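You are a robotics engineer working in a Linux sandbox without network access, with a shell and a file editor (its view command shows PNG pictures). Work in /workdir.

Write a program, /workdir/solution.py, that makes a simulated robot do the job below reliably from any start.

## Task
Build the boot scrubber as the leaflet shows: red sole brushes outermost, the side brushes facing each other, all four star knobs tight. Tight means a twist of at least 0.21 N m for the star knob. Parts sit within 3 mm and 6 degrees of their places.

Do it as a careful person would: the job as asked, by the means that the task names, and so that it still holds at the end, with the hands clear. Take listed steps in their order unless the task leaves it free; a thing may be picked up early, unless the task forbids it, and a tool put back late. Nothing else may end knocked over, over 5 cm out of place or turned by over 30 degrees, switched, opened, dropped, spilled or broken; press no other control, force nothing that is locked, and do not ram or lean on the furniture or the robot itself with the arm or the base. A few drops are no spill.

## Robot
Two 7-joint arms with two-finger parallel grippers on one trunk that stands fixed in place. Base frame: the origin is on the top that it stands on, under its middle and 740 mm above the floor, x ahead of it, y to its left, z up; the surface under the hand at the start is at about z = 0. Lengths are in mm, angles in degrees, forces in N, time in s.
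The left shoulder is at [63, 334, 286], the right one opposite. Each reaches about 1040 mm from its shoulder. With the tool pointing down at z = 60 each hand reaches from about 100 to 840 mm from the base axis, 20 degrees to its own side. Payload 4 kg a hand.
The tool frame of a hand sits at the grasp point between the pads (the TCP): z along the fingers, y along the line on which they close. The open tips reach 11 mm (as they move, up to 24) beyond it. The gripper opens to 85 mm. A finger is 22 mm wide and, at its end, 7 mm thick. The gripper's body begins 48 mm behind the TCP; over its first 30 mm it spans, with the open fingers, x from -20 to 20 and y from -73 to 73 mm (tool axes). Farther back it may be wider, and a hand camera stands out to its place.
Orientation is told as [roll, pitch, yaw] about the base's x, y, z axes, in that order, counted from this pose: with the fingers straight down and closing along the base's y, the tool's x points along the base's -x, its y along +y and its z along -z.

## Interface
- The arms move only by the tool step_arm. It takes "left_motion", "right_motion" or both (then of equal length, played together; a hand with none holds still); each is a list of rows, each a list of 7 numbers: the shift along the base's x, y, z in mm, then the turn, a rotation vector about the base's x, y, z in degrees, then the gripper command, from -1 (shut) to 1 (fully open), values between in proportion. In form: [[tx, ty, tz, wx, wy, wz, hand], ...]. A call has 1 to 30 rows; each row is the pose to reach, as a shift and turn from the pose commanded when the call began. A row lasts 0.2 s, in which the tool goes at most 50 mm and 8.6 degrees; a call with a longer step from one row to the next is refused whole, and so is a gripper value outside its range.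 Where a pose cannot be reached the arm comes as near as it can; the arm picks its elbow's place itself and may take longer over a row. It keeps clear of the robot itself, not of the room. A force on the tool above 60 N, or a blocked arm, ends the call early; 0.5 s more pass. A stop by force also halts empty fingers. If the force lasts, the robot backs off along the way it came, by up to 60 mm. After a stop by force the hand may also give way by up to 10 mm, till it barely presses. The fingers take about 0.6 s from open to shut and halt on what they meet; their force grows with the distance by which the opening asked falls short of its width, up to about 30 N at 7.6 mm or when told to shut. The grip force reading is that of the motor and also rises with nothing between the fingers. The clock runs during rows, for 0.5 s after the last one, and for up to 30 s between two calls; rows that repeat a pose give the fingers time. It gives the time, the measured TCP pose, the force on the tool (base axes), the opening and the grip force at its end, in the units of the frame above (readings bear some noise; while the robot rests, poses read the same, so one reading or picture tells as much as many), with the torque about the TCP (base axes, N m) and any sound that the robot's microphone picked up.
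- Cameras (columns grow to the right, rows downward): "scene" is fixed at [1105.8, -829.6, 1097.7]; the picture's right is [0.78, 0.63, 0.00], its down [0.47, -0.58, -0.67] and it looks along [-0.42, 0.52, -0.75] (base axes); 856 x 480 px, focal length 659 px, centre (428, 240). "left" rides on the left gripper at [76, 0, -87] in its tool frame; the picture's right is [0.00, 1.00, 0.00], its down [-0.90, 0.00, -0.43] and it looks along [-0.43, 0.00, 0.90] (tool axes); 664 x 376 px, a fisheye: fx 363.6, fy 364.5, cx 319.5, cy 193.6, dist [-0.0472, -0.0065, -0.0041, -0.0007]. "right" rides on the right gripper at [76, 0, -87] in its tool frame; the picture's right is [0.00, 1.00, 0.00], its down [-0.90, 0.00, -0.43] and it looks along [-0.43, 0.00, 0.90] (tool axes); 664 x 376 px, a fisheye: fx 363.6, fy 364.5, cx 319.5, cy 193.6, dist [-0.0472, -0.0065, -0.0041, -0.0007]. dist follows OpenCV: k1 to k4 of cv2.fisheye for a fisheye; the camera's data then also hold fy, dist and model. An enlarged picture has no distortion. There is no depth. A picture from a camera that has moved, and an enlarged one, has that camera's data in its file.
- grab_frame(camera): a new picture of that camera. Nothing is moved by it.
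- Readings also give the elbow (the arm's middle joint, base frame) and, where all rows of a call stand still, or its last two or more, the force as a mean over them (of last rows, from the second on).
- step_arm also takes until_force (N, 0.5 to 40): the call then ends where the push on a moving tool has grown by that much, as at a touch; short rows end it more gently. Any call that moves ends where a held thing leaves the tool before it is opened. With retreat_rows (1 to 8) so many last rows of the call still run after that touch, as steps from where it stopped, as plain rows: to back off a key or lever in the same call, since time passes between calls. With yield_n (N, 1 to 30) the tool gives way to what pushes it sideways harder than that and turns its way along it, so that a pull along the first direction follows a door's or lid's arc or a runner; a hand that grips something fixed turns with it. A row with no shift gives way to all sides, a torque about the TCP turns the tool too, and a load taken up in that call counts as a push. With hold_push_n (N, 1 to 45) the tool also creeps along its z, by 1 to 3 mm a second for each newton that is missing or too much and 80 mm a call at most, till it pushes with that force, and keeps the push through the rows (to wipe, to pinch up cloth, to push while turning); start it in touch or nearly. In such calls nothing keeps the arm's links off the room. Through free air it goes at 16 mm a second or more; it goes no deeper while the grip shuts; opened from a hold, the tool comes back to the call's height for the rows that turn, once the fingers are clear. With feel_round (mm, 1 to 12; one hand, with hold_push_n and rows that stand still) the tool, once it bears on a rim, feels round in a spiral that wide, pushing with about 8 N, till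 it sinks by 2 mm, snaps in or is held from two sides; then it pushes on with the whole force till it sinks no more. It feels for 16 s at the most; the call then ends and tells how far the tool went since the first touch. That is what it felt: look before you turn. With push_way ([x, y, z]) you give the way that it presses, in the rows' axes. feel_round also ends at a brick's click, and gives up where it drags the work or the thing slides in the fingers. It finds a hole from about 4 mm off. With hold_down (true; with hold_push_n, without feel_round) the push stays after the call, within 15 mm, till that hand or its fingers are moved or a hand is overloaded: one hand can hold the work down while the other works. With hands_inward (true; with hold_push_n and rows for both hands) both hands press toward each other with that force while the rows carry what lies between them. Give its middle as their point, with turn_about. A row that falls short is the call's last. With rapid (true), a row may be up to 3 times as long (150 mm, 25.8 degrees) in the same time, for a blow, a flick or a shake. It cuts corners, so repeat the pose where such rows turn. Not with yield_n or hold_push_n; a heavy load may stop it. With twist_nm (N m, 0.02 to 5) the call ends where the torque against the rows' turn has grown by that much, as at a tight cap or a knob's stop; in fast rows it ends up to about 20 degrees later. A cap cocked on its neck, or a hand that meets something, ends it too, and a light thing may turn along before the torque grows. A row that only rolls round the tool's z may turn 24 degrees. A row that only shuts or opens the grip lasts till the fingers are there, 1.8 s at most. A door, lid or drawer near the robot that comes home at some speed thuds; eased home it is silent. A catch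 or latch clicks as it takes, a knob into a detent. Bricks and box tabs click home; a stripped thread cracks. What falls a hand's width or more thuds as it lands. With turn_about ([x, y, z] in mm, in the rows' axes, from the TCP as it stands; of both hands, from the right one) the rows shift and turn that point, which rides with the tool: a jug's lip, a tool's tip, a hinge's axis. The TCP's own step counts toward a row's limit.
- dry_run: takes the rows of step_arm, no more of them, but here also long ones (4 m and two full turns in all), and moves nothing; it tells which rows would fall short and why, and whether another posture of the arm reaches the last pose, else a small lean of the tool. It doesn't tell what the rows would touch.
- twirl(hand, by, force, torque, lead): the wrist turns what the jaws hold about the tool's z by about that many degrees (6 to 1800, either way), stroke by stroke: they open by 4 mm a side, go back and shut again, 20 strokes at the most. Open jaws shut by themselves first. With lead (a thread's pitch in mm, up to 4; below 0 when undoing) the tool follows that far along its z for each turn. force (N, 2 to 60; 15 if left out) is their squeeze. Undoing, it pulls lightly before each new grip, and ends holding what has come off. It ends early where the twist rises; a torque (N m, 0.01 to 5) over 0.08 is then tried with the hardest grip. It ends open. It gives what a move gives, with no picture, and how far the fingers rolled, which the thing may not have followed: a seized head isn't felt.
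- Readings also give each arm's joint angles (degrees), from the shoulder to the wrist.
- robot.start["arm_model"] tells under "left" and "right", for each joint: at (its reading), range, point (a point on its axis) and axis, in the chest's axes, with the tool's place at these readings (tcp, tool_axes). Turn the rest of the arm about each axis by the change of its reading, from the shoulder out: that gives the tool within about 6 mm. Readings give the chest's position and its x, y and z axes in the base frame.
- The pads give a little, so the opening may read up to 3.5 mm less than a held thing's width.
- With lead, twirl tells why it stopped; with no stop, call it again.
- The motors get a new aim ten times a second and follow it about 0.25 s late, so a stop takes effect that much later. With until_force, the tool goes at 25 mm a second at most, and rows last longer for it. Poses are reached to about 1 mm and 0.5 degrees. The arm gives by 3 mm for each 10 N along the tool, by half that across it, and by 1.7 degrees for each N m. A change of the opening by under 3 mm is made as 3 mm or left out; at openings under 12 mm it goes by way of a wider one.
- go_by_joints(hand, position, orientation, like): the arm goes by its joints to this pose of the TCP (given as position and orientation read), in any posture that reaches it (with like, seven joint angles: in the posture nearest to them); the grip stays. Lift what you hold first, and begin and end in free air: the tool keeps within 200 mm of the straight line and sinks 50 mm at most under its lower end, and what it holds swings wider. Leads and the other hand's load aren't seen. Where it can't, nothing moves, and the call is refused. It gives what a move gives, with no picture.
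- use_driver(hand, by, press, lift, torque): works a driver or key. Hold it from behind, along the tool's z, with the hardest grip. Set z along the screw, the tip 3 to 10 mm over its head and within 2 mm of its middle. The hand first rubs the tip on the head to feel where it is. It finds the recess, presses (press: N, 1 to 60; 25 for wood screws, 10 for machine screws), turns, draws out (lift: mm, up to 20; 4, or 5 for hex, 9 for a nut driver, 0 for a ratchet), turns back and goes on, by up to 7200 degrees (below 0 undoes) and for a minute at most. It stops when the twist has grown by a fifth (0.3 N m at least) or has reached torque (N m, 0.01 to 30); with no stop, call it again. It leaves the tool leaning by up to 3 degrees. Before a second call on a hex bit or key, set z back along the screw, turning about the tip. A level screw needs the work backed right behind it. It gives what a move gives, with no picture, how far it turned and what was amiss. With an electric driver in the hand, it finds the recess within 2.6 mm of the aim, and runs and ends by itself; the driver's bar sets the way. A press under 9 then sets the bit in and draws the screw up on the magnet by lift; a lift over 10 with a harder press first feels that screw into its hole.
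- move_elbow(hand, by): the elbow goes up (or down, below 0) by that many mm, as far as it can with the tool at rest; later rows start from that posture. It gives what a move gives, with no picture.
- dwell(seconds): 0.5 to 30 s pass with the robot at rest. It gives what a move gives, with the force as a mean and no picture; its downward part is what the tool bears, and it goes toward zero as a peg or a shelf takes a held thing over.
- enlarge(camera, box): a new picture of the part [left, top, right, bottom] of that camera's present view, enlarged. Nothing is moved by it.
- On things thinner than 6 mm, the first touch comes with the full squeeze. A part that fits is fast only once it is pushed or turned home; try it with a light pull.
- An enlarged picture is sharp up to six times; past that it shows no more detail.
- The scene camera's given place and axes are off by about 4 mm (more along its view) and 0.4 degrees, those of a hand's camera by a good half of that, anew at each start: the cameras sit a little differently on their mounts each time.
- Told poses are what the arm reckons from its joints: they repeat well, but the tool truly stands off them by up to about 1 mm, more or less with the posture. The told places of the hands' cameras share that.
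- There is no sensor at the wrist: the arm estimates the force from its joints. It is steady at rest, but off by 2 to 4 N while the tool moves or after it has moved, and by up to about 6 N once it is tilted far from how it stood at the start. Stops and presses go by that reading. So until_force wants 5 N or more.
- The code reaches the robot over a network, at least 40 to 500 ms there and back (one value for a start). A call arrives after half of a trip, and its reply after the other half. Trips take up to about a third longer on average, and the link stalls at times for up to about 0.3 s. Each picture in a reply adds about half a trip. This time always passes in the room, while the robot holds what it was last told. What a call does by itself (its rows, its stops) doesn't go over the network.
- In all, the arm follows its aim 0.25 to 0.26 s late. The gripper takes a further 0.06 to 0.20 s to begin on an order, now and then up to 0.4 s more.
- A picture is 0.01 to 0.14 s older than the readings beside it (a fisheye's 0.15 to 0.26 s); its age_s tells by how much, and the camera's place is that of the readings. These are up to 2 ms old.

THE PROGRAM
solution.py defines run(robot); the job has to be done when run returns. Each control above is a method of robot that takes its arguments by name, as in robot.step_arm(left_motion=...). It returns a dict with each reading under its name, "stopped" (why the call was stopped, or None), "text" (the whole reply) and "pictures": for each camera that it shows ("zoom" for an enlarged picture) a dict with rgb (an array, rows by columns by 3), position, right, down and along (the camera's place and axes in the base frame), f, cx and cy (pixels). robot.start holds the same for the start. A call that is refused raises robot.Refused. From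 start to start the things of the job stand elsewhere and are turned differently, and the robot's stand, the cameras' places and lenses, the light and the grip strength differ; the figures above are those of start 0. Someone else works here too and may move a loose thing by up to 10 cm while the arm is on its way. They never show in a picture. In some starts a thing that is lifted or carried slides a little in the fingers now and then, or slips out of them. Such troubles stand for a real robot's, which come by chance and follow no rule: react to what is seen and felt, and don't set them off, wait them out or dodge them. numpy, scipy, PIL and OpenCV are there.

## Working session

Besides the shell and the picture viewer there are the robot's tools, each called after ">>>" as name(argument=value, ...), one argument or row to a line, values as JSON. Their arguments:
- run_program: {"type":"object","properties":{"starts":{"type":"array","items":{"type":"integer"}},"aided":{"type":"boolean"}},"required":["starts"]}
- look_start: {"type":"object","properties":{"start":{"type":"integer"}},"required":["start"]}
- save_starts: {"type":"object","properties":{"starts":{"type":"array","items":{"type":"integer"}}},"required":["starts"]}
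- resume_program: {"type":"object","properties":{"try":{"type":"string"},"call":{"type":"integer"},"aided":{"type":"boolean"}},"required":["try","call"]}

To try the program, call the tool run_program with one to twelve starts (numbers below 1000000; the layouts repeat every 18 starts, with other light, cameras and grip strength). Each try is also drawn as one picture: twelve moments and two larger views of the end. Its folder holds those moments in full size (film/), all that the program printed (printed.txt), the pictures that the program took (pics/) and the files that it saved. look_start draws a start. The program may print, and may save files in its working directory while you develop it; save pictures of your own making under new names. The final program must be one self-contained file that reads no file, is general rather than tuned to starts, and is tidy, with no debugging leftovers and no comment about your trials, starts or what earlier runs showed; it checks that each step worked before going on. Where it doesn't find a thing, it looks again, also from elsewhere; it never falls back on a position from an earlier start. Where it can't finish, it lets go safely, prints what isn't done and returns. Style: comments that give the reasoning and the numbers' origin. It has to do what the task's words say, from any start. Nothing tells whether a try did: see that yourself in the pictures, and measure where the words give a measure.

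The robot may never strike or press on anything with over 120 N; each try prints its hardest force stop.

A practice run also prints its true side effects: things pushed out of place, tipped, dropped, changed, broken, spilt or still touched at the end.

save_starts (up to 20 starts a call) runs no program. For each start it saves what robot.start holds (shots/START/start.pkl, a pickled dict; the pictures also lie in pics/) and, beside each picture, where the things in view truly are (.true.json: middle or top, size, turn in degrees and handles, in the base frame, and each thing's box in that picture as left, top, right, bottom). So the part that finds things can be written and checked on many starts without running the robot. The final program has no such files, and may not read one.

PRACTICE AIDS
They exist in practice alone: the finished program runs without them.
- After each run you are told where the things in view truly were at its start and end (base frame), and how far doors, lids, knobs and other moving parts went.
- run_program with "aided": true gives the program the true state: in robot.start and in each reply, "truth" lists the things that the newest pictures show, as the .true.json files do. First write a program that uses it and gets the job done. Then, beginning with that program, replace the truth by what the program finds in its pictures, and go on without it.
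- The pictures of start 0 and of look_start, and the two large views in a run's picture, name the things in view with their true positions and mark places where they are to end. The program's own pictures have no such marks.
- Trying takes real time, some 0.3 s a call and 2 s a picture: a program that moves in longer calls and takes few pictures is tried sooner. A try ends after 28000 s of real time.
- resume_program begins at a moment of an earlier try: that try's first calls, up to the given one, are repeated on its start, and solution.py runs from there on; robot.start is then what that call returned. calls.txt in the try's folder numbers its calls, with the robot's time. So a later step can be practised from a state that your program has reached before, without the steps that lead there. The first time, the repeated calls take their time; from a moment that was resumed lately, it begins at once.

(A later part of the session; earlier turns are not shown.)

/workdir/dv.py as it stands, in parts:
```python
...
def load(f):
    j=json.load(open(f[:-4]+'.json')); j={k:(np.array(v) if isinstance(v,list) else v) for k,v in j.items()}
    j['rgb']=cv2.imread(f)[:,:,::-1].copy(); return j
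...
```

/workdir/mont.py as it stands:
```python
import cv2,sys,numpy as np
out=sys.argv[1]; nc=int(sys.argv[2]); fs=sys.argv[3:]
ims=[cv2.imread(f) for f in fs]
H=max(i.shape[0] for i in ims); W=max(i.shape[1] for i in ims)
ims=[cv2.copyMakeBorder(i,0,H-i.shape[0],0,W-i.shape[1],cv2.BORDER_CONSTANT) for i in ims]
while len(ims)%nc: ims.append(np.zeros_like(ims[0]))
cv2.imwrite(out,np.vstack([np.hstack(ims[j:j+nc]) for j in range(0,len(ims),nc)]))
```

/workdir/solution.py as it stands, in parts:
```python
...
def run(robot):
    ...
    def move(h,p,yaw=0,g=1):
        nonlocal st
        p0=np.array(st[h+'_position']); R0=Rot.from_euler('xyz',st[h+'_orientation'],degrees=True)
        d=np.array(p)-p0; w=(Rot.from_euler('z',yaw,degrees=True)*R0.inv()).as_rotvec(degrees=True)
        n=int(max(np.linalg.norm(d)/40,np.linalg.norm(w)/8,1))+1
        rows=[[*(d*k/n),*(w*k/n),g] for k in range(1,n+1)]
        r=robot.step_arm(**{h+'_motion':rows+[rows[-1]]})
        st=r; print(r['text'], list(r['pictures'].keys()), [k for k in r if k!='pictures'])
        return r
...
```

View /workdir/pics/a.png

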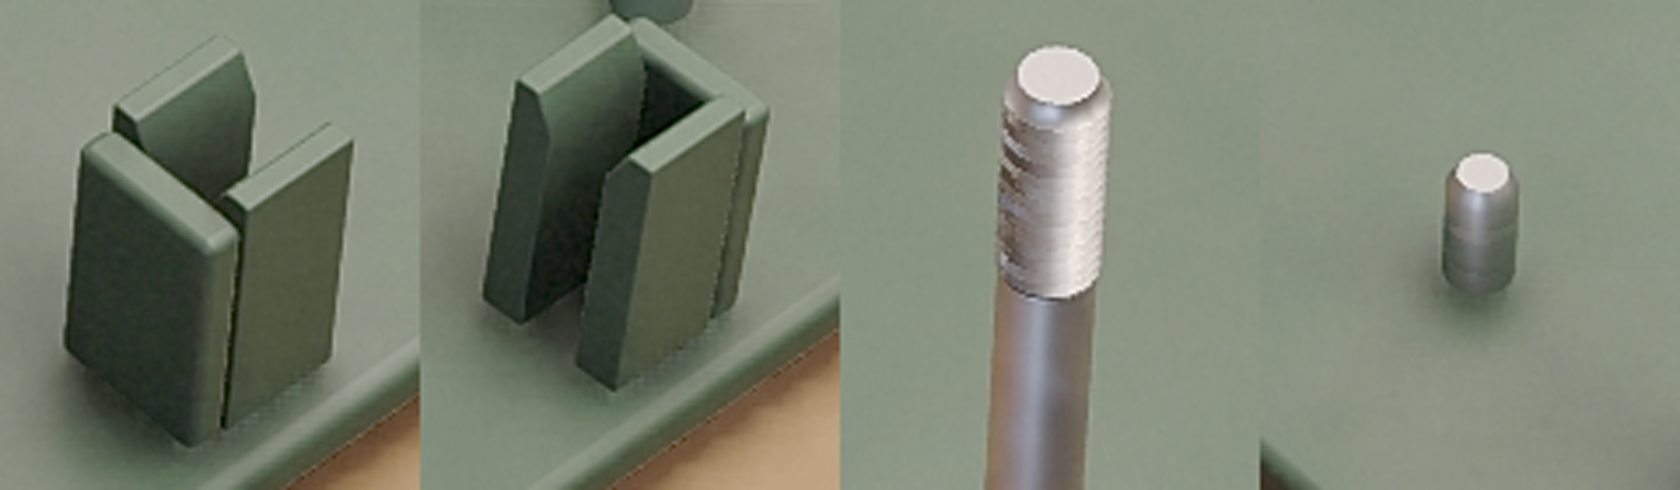

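```bash
cd /workdir; grep -a -E "^clock|joint angles|allow|position: |stopped|note|short" runs/003_start3/printed.txt | grep -av "chest\|times" | cut -c1-110 | awk '/^clock/{printf "\n"} {printf "%s | ", $0}' | sed 's/_position//g; s/_joint angles/ q/g; s/joints allow a turn about the tool.s z of//g'; cat runs/003_start3/calls.txt | tr '\n' ';'
```

```text
clock: 2.1 | left: [499.9, 330.2, 250.3] | left q: [-24.6, 25.0, -35.8, 90.6, 15.2, 69.5, 166.0] | right: [499.4, -335.1, 291.0] | right q: [42.5, 29.3, 68.9, 88.2, -27.6, 81.4, -151.9] | left : [50.0, -360.0] | 
clock: 7.4 | left: [500.0, 330.4, 250.3] | left q: [-24.6, 25.0, -35.7, 90.6, 15.3, 69.4, 166.0] | right: [559.8, -259.9, 129.7] | right q: [40.4, 46.9, 57.7, 91.0, -42.4, 66.2, -153.1] | right : [30.0, -360.0] | 
clock: 9.7 | left: [499.9, 330.3, 250.2] | left q: [-24.6, 25.0, -35.8, 90.6, 15.3, 69.4, 166.0] | right: [419.8, -260.0, 130.3] | right q: [55.6, 33.9, 64.8, 118.1, -39.3, 53.0, -149.2] | right : [50.0, -360.0] | 
clock: 12.0 | left: [500.0, 330.2, 250.2] | left q: [-24.5, 25.0, -35.8, 90.6, 15.3, 69.4, 166.0] | right: [520.5, -400.6, 130.2] | right q: [26.5, 42.8, 58.2, 99.0, -40.8, 62.1, -134.7] | right : [60.0, -360.0] | 
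clock: 14.2 | left: [499.9, 330.4, 250.1] | left q: [-24.6, 25.0, -35.8, 90.6, 15.3, 69.4, 166.0] | right: [519.7, -299.3, 249.8] | right q: [43.3, 34.1, 65.7, 89.1, -31.6, 77.4, -154.2] | right : [50.0, -360.0] | 
clock: 16.5 | left: [619.9, 489.8, 99.5] | left q: [-35.8, 55.1, -42.1, 71.5, 36.8, 66.7, 172.0] | right: [519.8, -299.5, 249.6] | right q: [43.2, 34.1, 65.7, 89.1, -31.6, 77.4, -154.2] | left : [10.0, -360.0] | 
clock: 18.8 | left: [619.9, 329.3, 130.4] | left q: [-21.2, 50.2, -42.5, 75.4, 34.3, 67.3, 156.0] | right: [519.7, -299.7, 249.5] | right q: [43.2, 34.1, 65.7, 89.1, -31.6, 77.4, -154.2] | left : [30.0, -360.0] | 
clock: 20.7 | left: [479.6, 330.4, 129.9] | left q: [-31.1, 36.2, -46.3, 105.5, 32.5, 52.5, 149.7] | right: [519.7, -299.5, 249.5] | right q: [43.3, 34.1, 65.7, 89.1, -31.6, 77.4, -154.2] | left : [60.0, -360.0] | 
clock: 22.1 | left: [480.9, 329.7, 200.3] | left q: [-34.4, 30.7, -51.2, 99.3, 26.5, 62.9, 154.8] | right: [519.8, -299.6, 249.5] | right q: [43.2, 34.2, 65.7, 89.1, -31.6, 77.4, -154.2] | left : [60.0, -360.0] | 
clock: 24.8 | left: [569.5, 40.0, 199.6] | left q: [10.7, 49.0, -43.2, 62.8, 31.7, 78.8, 130.9] | right: [519.7, -300.0, 249.3] | right q: [43.2, 34.1, 65.7, 89.1, -31.6, 77.4, -154.2] | left : [50.0, -350.0] | 
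clock: 26.3 | left: [480.5, 40.6, 140.6] | left q: [10.1, 44.0, -43.1, 86.2, 32.4, 62.9, 119.7] | right: [519.7, -299.7, 249.2] | right q: [43.2, 34.1, 65.7, 89.1, -31.6, 77.4, -154.2] | left : [80.0, -360.0] | 1 2.1 s step_arm;2 2.3 s enlarge;3 2.7 s enlarge;4 3.1 s enlarge;5 3.5 s enlarge;6 3.8 s enlarge;7 4.2 s enlarge;8 4.6 s enlarge;9 5.0 s enlarge;10 5.4 s enlarge;11 7.4 s step_arm;12 7.7 s enlarge;13 9.7 s step_arm;14 9.9 s enlarge;15 12.0 s step_arm;16 12.3 s enlarge;17 14.2 s step_arm;18 16.5 s step_arm;19 16.8 s enlarge;20 18.8 s step_arm;21 20.7 s step_arm;22 22.1 s step_arm;23 24.8 s step_arm;24 26.3 s step_arm;25 26.5 s enlarge;26 26.9 s enlarge;
```

View /workdir/runs/003_start3/film.png

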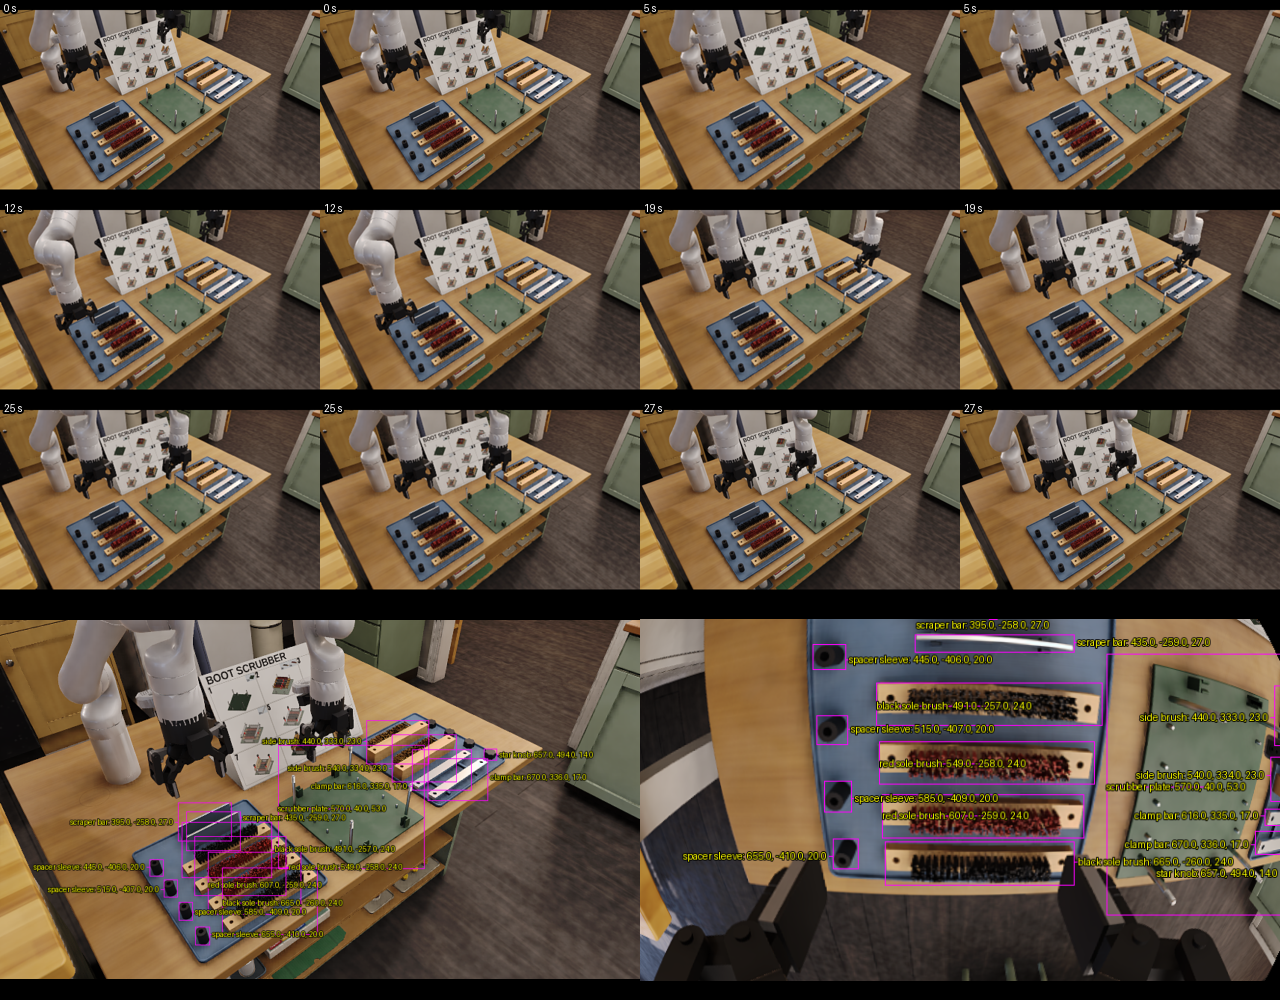

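```bash
cd /workdir; python3 - <<'E'
import pickle,numpy as np
for i in range(18):
    d=pickle.load(open(f'shots/{i}/start.pkl','rb'))
    print(i,[int(x) for x in d['left_joint angles']],[int(x) for x in d['right_joint angles']],[int(x) for x in d['right_elbow']], d['pictures']['left']['f'],d['pictures']['right']['cx'])
E
cat > kin.py <<'E'
import numpy as np,pickle
from scipy.spatial.transform import Rotation as Rot
from scipy.optimize import least_squares
M=pickle.load(open('/workdir/shots/0/start.pkl','rb'))['arm_model']
R0=np.diag([-1.,1,-1])
def fk(h,q):
    m=M[h];R=np.eye(3);t=np.zeros(3);pts=[]
    for a,p,d in zip(m['axis'],m['point'],np.array(q)-m['at']):
        p=np.array(p);pts.append(R@p+t+[0,0,285.7])
        Ri=Rot.from_rotvec(np.array(a)*np.radians(d)).as_matrix()
        t=t+R@(p-Ri@p);R=R@Ri
    return R@m['tcp']+t+[0,0,285.7],R@np.array(m['tool_axes']).T,np.array(pts)
def ik(h,p,yaw,tilt,like):
    Rt=Rot.from_euler('xyz',[0,tilt,yaw],degrees=True).as_matrix()@R0
    def f(q):
        x,R,_=fk(h,q)
        return np.r_[x-p,Rot.from_matrix(R@Rt.T).as_rotvec(degrees=True)*3,(q-like)[:6]*0.01]
    r=least_squares(f,np.array(like,float)); return r.x,np.abs(r.fun[:6]).max()
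E
python3 - <<'E'
from kin import *
np.set_printoptions(precision=0,suppress=True,linewidth=150)
for h,like,P in (('left',[0,35,0,90,0,60,0],[(380,330,30),(720,280,30),(700,440,20),(460,-100,110),(720,-110,110),(360,130,110)]),('right',[0,35,0,90,0,60,0],[(330,-280,40),(720,-320,20),(380,-480,20),(720,100,110),(360,140,110),(740,-10,40)])):
  for p in P:
    for yaw in (90,180,270):
        l=np.array(like,float); l[6]=(180-yaw)*(1 if h=='left' else -1)
        q,e=ik(h,np.array(p),yaw,20,l); print(h,p,yaw,q,round(e,1),fk(h,q)[2][3])
E
```

```text
0 [33, 29, -10, 52, 5, 98, 138] [108, -41, 72, 102, 38, 91, 139] [155, -586, 606] 363.6 319.5
1 [5, 22, -35, 82, 13, 79, 138] [112, -32, 66, 103, 29, 90, 131] [152, -530, 643] 363.6 319.5
2 [15, 22, -23, 80, 8, 79, 141] [-34, 19, -74, 84, 18, 90, 141] [165, -416, 684] 363.6 319.5
3 [2, 23, -39, 85, 14, 76, 137] [42, 29, 68, 88, -27, 81, -151] [222, -194, 650] 363.6 319.5
4 [25, 12, -17, 83, 3, 85, 137] [115, -27, 70, 92, 25, 96, 136] [147, -495, 662] 363.6 319.5
5 [-1, 15, -32, 87, 8, 79, 147] [-14, 16, -49, 82, 12, 86, 145] [165, -366, 691] 363.6 319.5
6 [12, 23, -28, 81, 11, 77, 138] [-45, 33, -84, 85, 32, 90, 141] [210, -497, 642] 363.6 319.5
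7 [11, 18, -22, 79, 6, 83, 145] [118, -41, 76, 98, 40, 92, 135] [201, -565, 604] 363.6 319.5
8 [25, 24, -16, 63, 6, 93, 140] [-40, 32, -76, 90, 31, 81, 141] [221, -483, 644] 363.6 319.5
9 [17, 22, -21, 77, 8, 81, 141] [-52, 40, -94, 96, 40, 87, 135] [212, -552, 609] 363.6 319.5
10 [20, 22, -19, 67, 7, 91, 141] [-49, 37, -90, 92, 37, 88, 137] [216, -529, 622] 363.6 319.5
11 [6, 20, -31, 84, 11, 77, 141] [-27, 31, -67, 81, 29, 86, 141] [249, -437, 646] 363.6 319.5
12 [6, 18, -29, 80, 9, 83, 143] [111, -30, 65, 98, 28, 94, 133] [146, -523, 650] 363.6 319.5
13 [34, 26, -3, 58, 1, 95, 142] [120, -40, 78, 97, 40, 92, 135] [205, -559, 608] 363.6 319.5
14 [4, 23, -35, 86, 13, 74, 138] [-38, 33, -82, 80, 33, 93, 140] [230, -481, 639] 363.6 319.5
15 [19, 22, -20, 74, 7, 84, 140] [-32, 30, -70, 81, 28, 88, 143] [226, -450, 653] 363.6 319.5
16 [16, 21, -22, 78, 8, 80, 141] [120, -42, 78, 100, 41, 90, 134] [210, -566, 600] 363.6 319.5
17 [19, 22, -20, 70, 7, 88, 141] [-31, 26, -61, 86, 23, 81, 149] [209, -430, 666] 363.6 319.5
left (380, 330, 30) 90 [-25.  37.  -9. 127. -33.  26. 138.] 0.0 [287. 443. 621.]
left (380, 330, 30) 180 [ -1.  34.  -0. 150.  -0. -24.   1.] 0.0 [295. 338. 635.]
left (380, 330, 30) 270 [  24.   37.    8.  128.   34.   26. -140.] 0.0 [293. 233. 623.]
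left (720, 280, 30) 90 [ -8.  66.  -8.  51. -14.  65. 101.] 0.0 [438. 388. 461.]
left (720, 280, 30) 180 [ 6. 52.  1. 82.  2. 25. -7.] 0.0 [392. 303. 542.]
left (720, 280, 30) 270 [  16.   68.    8.   46.   12.   72. -107.] 0.0 [436. 228. 445.]
left (700, 440, 20) 90 [-21.  68.  -5.  47. -15.  72. 114.] 0.0 [424. 472. 442.]
left (700, 440, 20) 180 [-13.  52.  -2.  85.  -7.  23.  18.] 0.0 [384. 409. 543.]
left (700, 440, 20) 270 [  4.  63.  11.  60.  12.  58. -96.] 0.0 [434. 309. 477.]
left (460, -100, 110) 90 [ 28.  43. -19.  89.  -4.  37.  53.] 0.0 [314. 204. 597.]
left (460, -100, 110) 180 [ 52.  42.  -6.  88.  31.  43. -78.] 0.0 [238. 114. 600.]
left (460, -100, 110) 270 [  52.   61.   -2.   46.   13.   90. -146.] 0.0 [288.  42. 491.]
left (720, -110, 110) 90 [ 27.  82. -31.  -1.  13.  88.  62.] 4.8 [433. 146. 348.]
left (720, -110, 110) 180 [ 39.  70.   4.  26.   9.  69. -40.] 0.0 [370.  85. 432.]
left (720, -110, 110) 270 [  41.   80.   52.    1.  -36.   93. -125.] 42.6 [380.  65. 355.]
left (360, 130, 110) 90 [  1.  24. -21. 128. -25.  25.  93.] 0.0 [231. 333. 670.]
left (360, 130, 110) 180 [  36.   20.  -12.  134.   58.   22. -100.] 0.0 [180. 251. 681.]
left (360, 130, 110) 270 [  36.   33.  -13.  107.   24.   58. -154.] 0.0 [248. 198. 638.]
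right (330, -280, 40) 90 [  28.   34.   -2.  132.   38.   30. -156.] 0.0 [ 268. -223.  635.]
right (330, -280, 40) 180 [ 18.  32.   2. 158.  -9. -30.  -8.] 0.0 [ 277. -265.  641.]
right (330, -280, 40) 270 [-30.  35. -24. 138. -25.  14. 124.] 0.0 [ 266. -456.  631.]
right (720, -320, 20) 90 [  13.   67.    9.   49.   12.   68. -104.] 0.0 [ 439. -248.  448.]
right (720, -320, 20) 180 [ 1. 53.  0. 83.  0. 24. -1.] 0.0 [ 397. -329.  538.]
right (720, -320, 20) 270 [-11.  67.  -7.  50. -14.  67. 104.] 0.0 [ 439. -409.  451.]
right (380, -480, 20) 90 [ 13.  40.  29. 131.  11.   9. -92.] 0.0 [ 329. -276.  605.]
right (380, -480, 20) 180 [-45.  37. -13. 141.  15. -15.  21.] 0.0 [ 235. -514.  621.]
right (380, -480, 20) 270 [-35.  42.   5. 114. -29.  41. 154.] 0.0 [ 287. -498.  598.]
right (720, 100, 110) 90 [  40.   80.   53.    1.  -36.   94. -125.] 40.8 [382. -68. 355.]
right (720, 100, 110) 180 [ 39.  68.   4.  30.  10.  66. -40.] 0.0 [368. -92. 444.]
right (720, 100, 110) 270 [ 26.  82. -24.  -1.   6.  88.  63.] 3.2 [ 436. -151.  349.]
right (360, 140, 110) 90 [  60.   58.   -7.   53.   14.   88. -157.] 0.0 [243. -25. 510.]
right (360, 140, 110) 180 [ 61.  41. -11.  91.  36.  47. -93.] 0.0 [199. -93. 604.]
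right (360, 140, 110) 270 [ 37.  39. -21.  98.   1.  29.  37.] 0.0 [ 273. -178.  616.]
right (740, -10, 40) 90 [  33.   85.   53.    1.  -36.   95. -119.] 24.0 [ 416. -108.  317.]
right (740, -10, 40) 180 [ 30.  64.   2.  53.  11.  46. -36.] 0.0 [ 390. -147.  473.]
right (740, -10, 40) 270 [ 15.  75. -10.  27. -10.  72.  75.] 0.0 [ 453. -227.  395.]
```

```bash
cd /workdir; mkdir -p dev; cat > dev/lib0.py <<'E'
import numpy as np, pickle, cv2
from scipy.spatial.transform import Rotation as Rot
R0=np.diag([-1.,1,-1])
def ori(yaw,tilt=0): return Rot.from_euler('xyz',[0,tilt,yaw],degrees=True).as_matrix()@R0
class Arm:
    def __init__(s,robot,name,sh):
        s.r=robot;s.n=name;s.sh=sh;s.g=1.0;s.side=1 if name=='left' else -1
    def rd(s,k): return s.sh['st'][s.n+'_'+k]
    @property
    def p(s): return np.array(s.rd('position'))
    @property
    def R(s): return Rot.from_euler('xyz',s.rd('orientation'),degrees=True).as_matrix()@R0
    def take(s,r,tag=''):
        s.sh['st']=r
        extra=[l for l in r['text'].split('\n') if not l.startswith(('left_','right_','chest','clock','left joints','right joints'))]
        print(tag,s.n,'t',r['clock'],'p',s.rd('position'),s.rd('orientation'),'F',s.rd('ft_force'),s.rd('torque'),'w',s.rd('width'),s.rd('gripper_force'),'q',[int(x) for x in s.rd('joint angles')],r['stopped'] or '',extra or '')
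        return r
    def move(s,p,R=None,step=40,hold=1,**kw):
        d=np.array(p,float)-s.p
        w=np.zeros(3) if R is None else Rot.from_matrix(R@s.R.T).as_rotvec(degrees=True)
        n=int(max(np.linalg.norm(d)/step,np.linalg.norm(w)/8))+1
        rows=[[*map(float,d*k/n),*map(float,w*k/n),s.g] for k in range(1,n+1)]
        return s.take(s.r.step_arm(**{s.n+'_motion':(rows+[rows[-1]]*hold)[:30]},**kw),'mv')
    def grip(s,w):
        s.g=float(np.clip(w/42.5-1,-1,1))
        return s.take(s.r.step_arm(**{s.n+'_motion':[[0,0,0,0,0,0,s.g]]*3}),'gr')
    def go(s,p,yaw,tilt=0):
        az=np.degrees(np.arctan2(p[1]-330*s.side,p[0]-60))
        like=[-s.side*az,40,0,85,0,50,s.side*(180-yaw+az)]
        return s.take(s.r.go_by_joints(hand=s.n,position=[float(x) for x in p],orientation=[0,tilt,(yaw+180)%360-180],like=[float(x) for x in like]),'go')
    def zoom(s,box=(150,20,490,360)):
        return s.r.enlarge(camera=s.n,box=[int(b) for b in box])['pictures']['zoom']
    def frame(s): return s.r.grab_frame(camera=s.n)['pictures'][s.n]
def scenezoom(robot,P,size):
    c=robot.start['pictures']['scene'];d=np.array(P)-c['position'];z=d@c['along']
    u=c['cx']+c['f']*(d@c['right'])/z;v=c['cy']+c['f']*(d@c['down'])/z;h=size*c['f']/z/2
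    return robot.enlarge(camera='scene',box=[int(max(0,u-h*1.78)),int(max(0,v-h)),int(min(856,u+h*1.78)),int(min(480,v+h))])
def camtcp(cam,yaw,tilt): return np.array(cam,float)-ori(yaw,tilt)@[76,0,-87]
def truth(robot,name): return sorted([t for t in robot.start['truth'] if name in t['name']],key=lambda t:t['centre'][0])
E
cat > dev/exp1.py <<'E'
def run(robot):
    sh={'st':robot.start};L=Arm(robot,'left',sh);R=Arm(robot,'right',sh)
    c=np.array(truth(robot,'plate')[0]['centre'])*[1,1,0]
    L.move([450,380,380]); R.move([450,-380,380])
    for A in (R,L):
        A.go([450,380*A.side,350],180)
        yy=270 if A is R else 90
        for yaw,tilt,dx,dy,z in ((180,25,0,0,330),(yy,25,0,0,330),(yy,0,0,0,300),(360-yy,0,-40,A.side*40,300),(180,0,0,0,260)):
            ax=ori(yaw,tilt)@[-.43,0,.9]
            cam=c+[dx,dy,50]-ax*(z-50)/-ax[2]
            A.go(camtcp(cam,yaw,tilt),yaw,tilt); robot.dwell(seconds=0.5)
            A.zoom((130,0,510,376))
        A.frame()
        t=np.array(truth(robot,'red sole' if A is R else 'side brush')[1]['centre'],float)
        A.go(camtcp([t[0]-20,t[1]+A.side*20,400],180,25),180,25); A.frame(); A.zoom((130,0,510,376))
        A.go(camtcp([t[0]-20,t[1]+A.side*20,400],yy,20),yy,20); A.frame(); A.zoom((130,0,510,376))
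        A.go([480,380*A.side,250],180); scenezoom(robot,[480,380*A.side,330],260)
        A.grip(28); A.frame()
        A.go([480,380*A.side,250],270); scenezoom(robot,[480,380*A.side,330],260)
        A.grip(0); A.frame(); A.grip(85)
E
cat dev/lib0.py dev/exp1.py > solution.py
```

```text
(no output)
```

>>> run_program(
  starts=[0,3,6],
  aided=true,
)

```text
start 0: the program ran to its end; ended at 153 s after 66 calls; force stops 0; side effects: none; picture: runs/004_start0/film.png
truly, at the start (base frame, mm): scrubber plate middle [537.0, -67.0, 53.0], turned 91.0 degrees; red sole brush middle [588.0, -330.0, 24.0], turned 91.0 degrees; black sole brush middle [646.0, -330.0, 24.0], turned 91.0 degrees; black sole brush middle [472.0, -331.0, 24.0], turned 91.0 degrees; red sole brush middle [530.0, -331.0, 24.0], turned 91.0 degrees; scraper bar middle [416.0, -335.0, 27.0], turned 91.0 degrees; clamp bar middle [658.0, 210.0, 17.0], turned 90.0 degrees; side brush middle [528.0, 210.0, 23.0], turned 90.0 degrees; scraper bar middle [376.0, -335.0, 27.0], turned 91.0 degrees; clamp bar middle [604.0, 210.0, 17.0], turned 90.0 degrees; side brush middle [428.0, 210.0, 23.0], turned 90.0 degrees; spacer sleeve middle [641.0, -480.0, 20.0], turned 91.0 degrees; spacer sleeve middle [571.0, -480.0, 20.0], turned 91.0 degrees; spacer sleeve middle [501.0, -481.0, 20.0], turned 91.0 degrees; spacer sleeve middle [431.0, -482.0, 20.0], turned 91.0 degrees; star knob middle [648.0, 368.0, 14.0], turned 90.0 degrees
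truly, at the end (base frame, mm): scrubber plate middle [537.0, -67.0, 53.0], turned 91.0 degrees; red sole brush middle [588.0, -330.0, 24.0], turned 91.0 degrees; black sole brush middle [646.0, -330.0, 24.0], turned 91.0 degrees; black sole brush middle [472.0, -331.0, 24.0], turned 91.0 degrees; red sole brush middle [530.0, -331.0, 24.0], turned 91.0 degrees; scraper bar middle [416.0, -335.0, 27.0], turned 91.0 degrees; clamp bar middle [658.0, 210.0, 17.0], turned 90.0 degrees; side brush middle [528.0, 210.0, 23.0], turned 90.0 degrees; scraper bar middle [376.0, -335.0, 27.0], turned 91.0 degrees; clamp bar middle [604.0, 210.0, 17.0], turned 90.0 degrees; side brush middle [428.0, 210.0, 23.0], turned 90.0 degrees; spacer sleeve middle [641.0, -480.0, 20.0], turned 91.0 degrees; spacer sleeve middle [571.0, -480.0, 20.0], turned 91.0 degrees; spacer sleeve middle [501.0, -481.0, 20.0], turned 91.0 degrees; spacer sleeve middle [431.0, -482.0, 20.0], turned 91.0 degrees; star knob middle [648.0, 368.0, 14.0], turned 90.0 degrees
-0.1, 0.7, -0.2] [0.0, -0.11, 0.1] w 85.1 0.1 q [-19, 19, -16, 94, 5, 66, 1]  
gr right t 66.3 p [480.0, -380.0, 249.9] [-0.1, 0.2, -179.9] F [-0.1, 0.6, -0.3] [0.01, -0.11, 0.14] w 28.1 0.1 q [-19, 19, -16, 94, 5, 66, 1]  
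go right t 72.0 p [480.0, -380.0, 249.7] [0.1, 0.0, -90.2] F [0.5, -0.3, 0.7] [-0.01, -0.01, 0.19] w 28.1 0.0 q [-17, 19, -14, 94, 5, 66, 91]  
gr right t 73.9 p [480.0, -380.0, 249.7] [0.1, 0.0, -90.2] F [0.5, -0.3, 0.7] [0.01, 0.0, 0.19] w 0.0 23.3 q [-17, 19, -14, 94, 5, 66, 91]  
gr right t 76.4 p [480.1, -380.1, 249.5] [0.1, 0.0, -90.2] F [0.6, -0.4, 0.7] [0.0, 0.0, 0.18] w 85.1 0.1 q [-17, 19, -14, 94, 5, 66, 91]  
go left t 85.7 p [450.2, 379.4, 349.6] [0.1, -0.3, 179.9] F [0.4, 1.3, 0.4] [-0.13, 0.18, 0.03] w 85.1 0.1 q [-8, 11, -1, 85, 0, 83, 7]  
go left t 89.8 p [507.9, -67.4, 219.5] [-0.1, 25.0, -179.8] F [0.3, 0.5, 0.1] [-0.06, 0.07, -0.04] w 85.1 0.1 q [58, 32, 11, 84, 16, 48, -59]  
go left t 98.6 p [536.8, -37.6, 218.6] [0.0, 24.9, 90.0] F [-0.8, 0.5, -0.7] [0.05, 0.07, 0.15] w 85.1 0.0 q [18, 36, -13, 78, -16, 55, 69]  
go left t 102.5 p [537.0, -110.9, 212.6] [-0.1, 0.2, 90.1] F [0.6, 0.7, 1.0] [0.26, 0.15, 0.04] w 85.1 0.0 q [50, 53, 24, 41, -19, 87, 55]  
go left t 113.8 p [497.3, 16.2, 213.5] [0.0, -0.2, -90.3] F [0.0, 0.8, 0.4] [-0.08, 0.1, 0.0] w 85.1 0.1 q [36, 35, 2, 74, -1, 70, -124]  
go left t 120.9 p [561.2, -66.5, 172.7] [-0.1, -0.1, 180.0] F [1.0, -0.7, 1.2] [0.24, 0.21, -0.02] w 85.1 0.1 q [46, 52, 22, 50, -18, 80, -29]  
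go left t 126.2 p [475.7, 229.9, 289.1] [0.1, 25.0, -179.8] F [0.3, 0.4, 0.3] [0.14, -0.16, -0.01] w 85.1 0.1 q [-10, 4, -31, 112, 16, 41, -30]  
go left t 134.0 p [507.7, 271.9, 292.0] [-0.2, 19.9, 89.8] F [-0.7, -0.2, -0.6] [-0.12, 0.0, 0.02] w 85.1 0.1 q [-15, 21, -13, 86, -15, 73, 97]  
go left t 140.4 p [479.9, 380.2, 250.2] [0.1, -0.1, -180.0] F [-0.3, 1.0, 0.8] [-0.02, 0.06, 0.06] w 85.1 0.0 q [-18, 19, -15, 94, 5, 67, 1]  
gr left t 142.5 p [480.0, 380.2, 250.2] [0.1, -0.1, 180.0] F [-0.3, 0.9, 0.8] [-0.04, 0.05, 0.07] w 28.1 0.0 q [-18, 19, -15, 94, 5, 67, 1]  
go left t 148.2 p [479.9, 379.8, 249.7] [0.2, 0.0, -90.2] F [-0.8, 0.3, -0.2] [0.1, -0.04, 0.03] w 28.1 0.1 q [-20, 19, -17, 94, 6, 66, -89]  
gr left t 150.2 p [479.9, 379.8, 249.8] [0.2, 0.0, -89.8] F [0.3, 0.1, 0.7] [0.14, 0.17, 0.02] w 0.0 22.7 q [-20, 19, -17, 94, 6, 66, -89]  
gr left t 152.5 p [479.9, 379.8, 249.7] [0.2, 0.0, -89.8] F [0.3, 0.1, 0.7] [0.14, 0.18, 0.03] w 85.1 0.0 q [-20, 19, -17, 94, 6, 66, -89]

start 3: the program ran to its end; ended at 157 s after 66 calls; force stops 0; side effects: none; picture: runs/004_start3/film.png
truly, at the start (base frame, mm): scrubber plate middle [570.0, 40.0, 53.0], turned 91.0 degrees; red sole brush middle [607.0, -259.0, 24.0], turned 89.0 degrees; black sole brush middle [665.0, -260.0, 24.0], turned 89.0 degrees; black sole brush middle [491.0, -257.0, 24.0], turned 89.0 degrees; red sole brush middle [549.0, -258.0, 24.0], turned 89.0 degrees; scraper bar middle [435.0, -259.0, 27.0], turned 89.0 degrees; clamp bar middle [670.0, 336.0, 17.0], turned 91.0 degrees; side brush middle [540.0, 334.0, 23.0], turned 91.0 degrees; scraper bar middle [395.0, -258.0, 27.0], turned 89.0 degrees; clamp bar middle [616.0, 335.0, 17.0], turned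 91.0 degrees; side brush middle [440.0, 333.0, 23.0], turned 91.0 degrees; spacer sleeve middle [655.0, -410.0, 20.0], turned 89.0 degrees; spacer sleeve middle [585.0, -409.0, 20.0], turned 89.0 degrees; spacer sleeve middle [515.0, -407.0, 20.0], turned 89.0 degrees; spacer sleeve middle [445.0, -406.0, 20.0], turned 89.0 degrees; star knob middle [657.0, 494.0, 14.0], turned 91.0 degrees
truly, at the end (base frame, mm): scrubber plate middle [570.0, 40.0, 53.0], turned 91.0 degrees; red sole brush middle [607.0, -259.0, 24.0], turned 89.0 degrees; black sole brush middle [665.0, -260.0, 24.0], turned 89.0 degrees; black sole brush middle [491.0, -257.0, 24.0], turned 89.0 degrees; red sole brush middle [549.0, -258.0, 24.0], turned 89.0 degrees; scraper bar middle [435.0, -259.0, 27.0], turned 89.0 degrees; clamp bar middle [670.0, 336.0, 17.0], turned 91.0 degrees; side brush middle [540.0, 334.0, 23.0], turned 91.0 degrees; scraper bar middle [395.0, -258.0, 27.0], turned 89.0 degrees; clamp bar middle [616.0, 335.0, 17.0], turned 91.0 degrees; side brush middle [440.0, 333.0, 23.0], turned 91.0 degrees; spacer sleeve middle [655.0, -410.0, 20.0], turned 89.0 degrees; spacer sleeve middle [585.0, -409.0, 20.0], turned 89.0 degrees; spacer sleeve middle [515.0, -407.0, 20.0], turned 89.0 degrees; spacer sleeve middle [445.0, -406.0, 20.0], turned 89.0 degrees; star knob middle [657.0, 494.0, 14.0], turned 91.0 degrees
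0.02] w 85.1 0.1 q [-19, 19, -16, 94, 6, 66, 1]  
gr right t 70.1 p [479.9, -380.2, 249.9] [0.0, 0.0, 180.0] F [1.0, 0.3, 0.3] [-0.01, 0.3, 0.01] w 27.5 0.0 q [-19, 19, -16, 94, 6, 66, 1]  
go right t 76.0 p [480.2, -379.9, 249.7] [0.2, -0.1, -90.0] F [1.0, -1.2, 1.4] [0.22, 0.36, -0.03] w 27.5 0.1 q [-16, 19, -13, 94, 4, 66, 92]  
gr right t 78.1 p [480.2, -380.0, 249.9] [0.2, -0.1, -90.0] F [1.0, -1.1, 1.5] [0.22, 0.35, -0.03] w 0.0 24.2 q [-16, 19, -13, 94, 4, 66, 92]  
gr right t 80.4 p [480.2, -380.0, 249.8] [0.2, -0.1, -90.0] F [0.9, -1.2, 1.5] [0.22, 0.34, -0.04] w 85.1 0.1 q [-16, 19, -13, 94, 4, 66, 92]  
go left t 89.7 p [450.1, 380.0, 349.7] [0.3, -0.1, -179.9] F [0.3, -0.3, -2.2] [-0.04, -0.07, 0.03] w 85.1 0.0 q [-9, 11, -2, 85, 0, 82, 7]  
go left t 93.5 p [540.9, 39.4, 218.7] [0.0, 25.1, -179.9] F [-1.6, 0.6, -2.8] [0.09, -0.41, -0.04] w 85.1 0.0 q [46, 26, 10, 95, 16, 39, -49]  
go left t 102.6 p [569.4, 69.7, 218.6] [-0.1, 24.7, 90.1] F [-2.1, 0.5, -4.2] [-0.38, -0.41, 0.0] w 85.1 0.1 q [6, 35, -13, 79, -18, 59, 81]  
go left t 106.4 p [570.0, -3.2, 212.7] [-0.1, 0.1, 90.0] F [-0.2, 0.4, -0.9] [-0.17, -0.13, -0.14] w 85.1 0.0 q [35, 45, 5, 55, -4, 79, 59]  
go left t 117.6 p [530.2, 123.6, 212.7] [0.0, -0.1, -90.3] F [0.3, 0.0, -2.4] [0.06, 0.02, 0.05] w 85.1 0.1 q [24, 31, 1, 80, 0, 67, -112]  
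go left t 124.8 p [594.3, 40.1, 172.6] [0.0, -0.2, -179.9] F [-1.3, 2.6, -2.4] [-0.51, -0.27, 0.04] w 85.1 0.2 q [35, 47, 16, 60, -12, 74, -21]  
go left t 130.8 p [487.9, 354.3, 289.1] [0.0, 25.2, -179.9] F [-0.6, 0.4, -2.9] [-0.05, -0.5, -0.17] w 85.1 0.1 q [-31, 3, -27, 113, 0, 39, 4]  
go left t 137.6 p [519.7, 396.1, 292.1] [0.1, 19.8, 89.9] F [-0.9, 0.8, -1.7] [-0.27, -0.03, 0.05] w 85.1 0.1 q [-34, 28, -23, 77, -8, 80, 105]  
go left t 144.6 p [480.4, 380.2, 250.0] [0.0, -0.3, 179.7] F [-0.6, 1.1, -2.1] [-0.32, -0.15, -0.05] w 85.1 0.0 q [-18, 19, -15, 94, 5, 67, 1]  
gr left t 146.9 p [480.0, 379.6, 249.9] [0.0, -0.2, -179.8] F [-0.9, 1.1, -1.4] [-0.33, -0.24, -0.04] w 28.1 0.1 q [-18, 19, -15, 94, 5, 67, 1]  
go left t 152.7 p [480.1, 379.7, 249.8] [0.1, 0.0, -90.1] F [-1.5, 0.8, -1.2] [-0.06, -0.29, -0.03] w 28.1 0.1 q [-18, 19, -16, 94, 5, 66, -88]  
gr left t 154.8 p [480.1, 379.7, 249.7] [0.1, 0.0, -90.1] F [-1.5, 0.8, -1.1] [-0.07, -0.28, -0.03] w 0.0 24.4 q [-18, 19, -16, 94, 5, 66, -88]  
gr left t 157.2 p [480.1, 379.7, 249.6] [0.1, 0.0, -90.1] F [-1.5, 0.8, -1.2] [-0.06, -0.27, -0.03] w 85.1 0.1 q [-18, 19, -16, 94, 5, 66, -88]

start 6: the program ran to its end; ended at 164 s after 66 calls; force stops 0; side effects: none; picture: runs/004_start6/film.png
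truly, at the start (base frame, mm): scrubber plate middle [465.0, -6.0, 53.0], turned 86.0 degrees; red sole brush middle [552.0, -284.0, 24.0], turned 94.0 degrees; black sole brush middle [609.0, -280.0, 24.0], turned 94.0 degrees; black sole brush middle [436.0, -291.0, 24.0], turned 94.0 degrees; red sole brush middle [494.0, -287.0, 24.0], turned 94.0 degrees; scraper bar middle [380.0, -298.0, 27.0], turned 94.0 degrees; clamp bar middle [614.0, 263.0, 17.0], turned 88.0 degrees; side brush middle [484.0, 267.0, 23.0], turned 88.0 degrees; scraper bar middle [340.0, -301.0, 27.0], turned 94.0 degrees; clamp bar middle [560.0, 265.0, 17.0], turned 88.0 degrees; side brush middle [384.0, 270.0, 23.0], turned 88.0 degrees; spacer sleeve middle [612.0, -430.0, 20.0], turned 94.0 degrees; spacer sleeve middle [542.0, -435.0, 20.0], turned 94.0 degrees; spacer sleeve middle [473.0, -439.0, 20.0], turned 94.0 degrees; spacer sleeve middle [403.0, -444.0, 20.0], turned 94.0 degrees; star knob middle [609.0, 421.0, 14.0], turned 88.0 degrees
truly, at the end (base frame, mm): scrubber plate middle [465.0, -6.0, 53.0], turned 86.0 degrees; red sole brush middle [552.0, -284.0, 24.0], turned 94.0 degrees; black sole brush middle [609.0, -280.0, 24.0], turned 94.0 degrees; black sole brush middle [436.0, -291.0, 24.0], turned 94.0 degrees; red sole brush middle [494.0, -287.0, 24.0], turned 94.0 degrees; scraper bar middle [380.0, -298.0, 27.0], turned 94.0 degrees; clamp bar middle [614.0, 263.0, 17.0], turned 88.0 degrees; side brush middle [484.0, 267.0, 23.0], turned 88.0 degrees; scraper bar middle [340.0, -301.0, 27.0], turned 94.0 degrees; clamp bar middle [560.0, 265.0, 17.0], turned 88.0 degrees; side brush middle [384.0, 270.0, 23.0], turned 88.0 degrees; spacer sleeve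 middle [612.0, -430.0, 20.0], turned 94.0 degrees; spacer sleeve middle [542.0, -435.0, 20.0], turned 94.0 degrees; spacer sleeve middle [473.0, -439.0, 20.0], turned 94.0 degrees; spacer sleeve middle [403.0, -444.0, 20.0], turned 94.0 degrees; star knob middle [609.0, 421.0, 14.0], turned 88.0 degrees
 0.0, 1.5] [-0.02, 0.03, -0.07] w 85.2 0.1 q [-19, 19, -17, 94, 6, 66, 0]  
gr right t 72.9 p [479.8, -380.2, 249.7] [-0.1, 0.1, 179.9] F [0.4, 0.3, 1.8] [-0.08, 0.07, -0.07] w 27.9 0.1 q [-19, 19, -17, 94, 6, 66, 0]  
go right t 79.1 p [480.2, -379.6, 250.0] [0.2, 0.0, -90.0] F [0.6, -1.1, 1.1] [0.08, 0.08, -0.06] w 27.9 0.0 q [-17, 19, -14, 94, 5, 66, 91]  
gr right t 81.4 p [480.2, -379.6, 250.0] [0.2, 0.0, -90.1] F [0.6, -1.2, 1.2] [0.09, 0.08, -0.05] w 0.0 24.5 q [-17, 19, -14, 94, 5, 66, 91]  
gr right t 83.8 p [480.2, -379.6, 250.0] [0.2, 0.0, -90.1] F [0.5, -1.3, 1.1] [0.1, 0.06, -0.05] w 84.9 0.1 q [-17, 19, -14, 94, 5, 66, 91]  
go left t 93.3 p [449.7, 380.2, 349.5] [0.1, 0.0, -179.8] F [-1.3, 0.2, -0.4] [-0.04, -0.26, 0.1] w 85.2 0.1 q [-9, 11, -1, 86, 0, 82, 7]  
go left t 98.0 p [435.4, -5.9, 219.0] [0.0, 24.8, -179.9] F [-0.2, 1.5, 0.3] [-0.23, 0.09, 0.05] w 85.2 0.0 q [63, 21, 13, 102, 21, 42, -66]  
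go left t 108.0 p [464.9, 24.0, 218.4] [0.0, 24.7, 89.9] F [-1.1, 1.2, -0.2] [-0.2, -0.08, 0.12] w 85.2 0.0 q [13, 25, -14, 97, -21, 48, 77]  
go left t 112.4 p [465.0, -49.4, 212.7] [-0.1, -0.1, 89.8] F [-0.4, 2.2, 1.6] [-0.31, 0.04, 0.07] w 85.2 0.1 q [41, 37, -2, 70, 1, 71, 45]  
go left t 123.5 p [425.0, 77.6, 213.0] [0.0, 0.1, -90.2] F [-0.3, 1.1, 0.3] [-0.1, -0.02, 0.1] w 85.2 0.0 q [46, 23, 16, 95, -7, 62, -117]  
go left t 130.3 p [489.5, -5.7, 173.0] [-0.3, -0.1, -179.8] F [-1.0, 2.4, 1.6] [-0.45, -0.11, 0.09] w 85.2 0.0 q [37, 38, 0, 76, 0, 65, -38]  
go left t 135.5 p [431.7, 287.1, 288.7] [0.1, 25.1, 179.9] F [-0.8, -0.1, -0.3] [0.02, -0.09, 0.08] w 85.2 0.0 q [4, -5, -4, 120, 5, 39, -12]  
go left t 143.4 p [464.0, 328.5, 291.8] [0.0, 20.0, 90.0] F [-0.1, 0.6, -0.2] [-0.09, 0.13, 0.04] w 85.2 0.0 q [-25, 17, -14, 92, -15, 75, 106]  
go left t 150.7 p [480.2, 380.0, 250.1] [0.0, 0.2, 179.7] F [-2.0, 1.7, -0.2] [-0.29, -0.33, 0.05] w 85.2 0.1 q [-18, 19, -16, 94, 5, 66, 1]  
gr left t 153.0 p [480.2, 380.0, 249.9] [0.0, 0.2, -179.9] F [-2.2, 1.3, -0.3] [-0.17, -0.36, 0.07] w 27.9 0.1 q [-18, 19, -16, 94, 5, 66, 1]  
go left t 159.1 p [479.7, 379.6, 249.9] [0.1, 0.1, -90.2] F [0.0, -0.1, 0.2] [-0.02, 0.12, 0.1] w 27.6 0.0 q [-19, 19, -17, 94, 6, 66, -89]  
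gr left t 161.4 p [479.5, 379.9, 249.5] [0.1, 0.1, -90.2] F [-0.1, 0.0, 0.1] [-0.03, 0.1, 0.09] w 0.0 26.0 q [-19, 19, -17, 94, 6, 66, -89]  
gr left t 163.9 p [479.6, 379.9, 249.4] [0.1, 0.1, -90.2] F [-0.1, 0.0, 0.2] [-0.04, 0.1, 0.1] w 85.2 0.0 q [-19, 19, -17, 94, 6, 66, -89]
```

```bash
cd /workdir; ls runs/004_start3/pics | grep png | tr '\n' ' '; Z=($(ls runs/004_start3/pics/*zoom.png)); python3 mont.py pics/a.png 3 ${Z[0]} ${Z[1]} ${Z[2]} ${Z[4]} ${Z[5]} ${Z[14]}; F=($(ls runs/004_start3/pics/*right.png)); python3 mont.py pics/b.png 2 ${Z[7]} ${Z[8]} ${Z[16]} ${Z[17]} ${F[4]} ${F[5]}
```

```text
000_left.png 000_right.png 000_scene.png 008_zoom.png 012_zoom.png 016_zoom.png 020_zoom.png 024_zoom.png 025_right.png 028_right.png 029_zoom.png 032_right.png 033_zoom.png 036_zoom.png 038_right.png 041_zoom.png 043_right.png 049_zoom.png 054_zoom.png 057_zoom.png 061_zoom.png 065_zoom.png 066_left.png 068_left.png 069_zoom.png 072_left.png 073_zoom.png 076_zoom.png 078_left.png 081_zoom.png 083_left.png 
```

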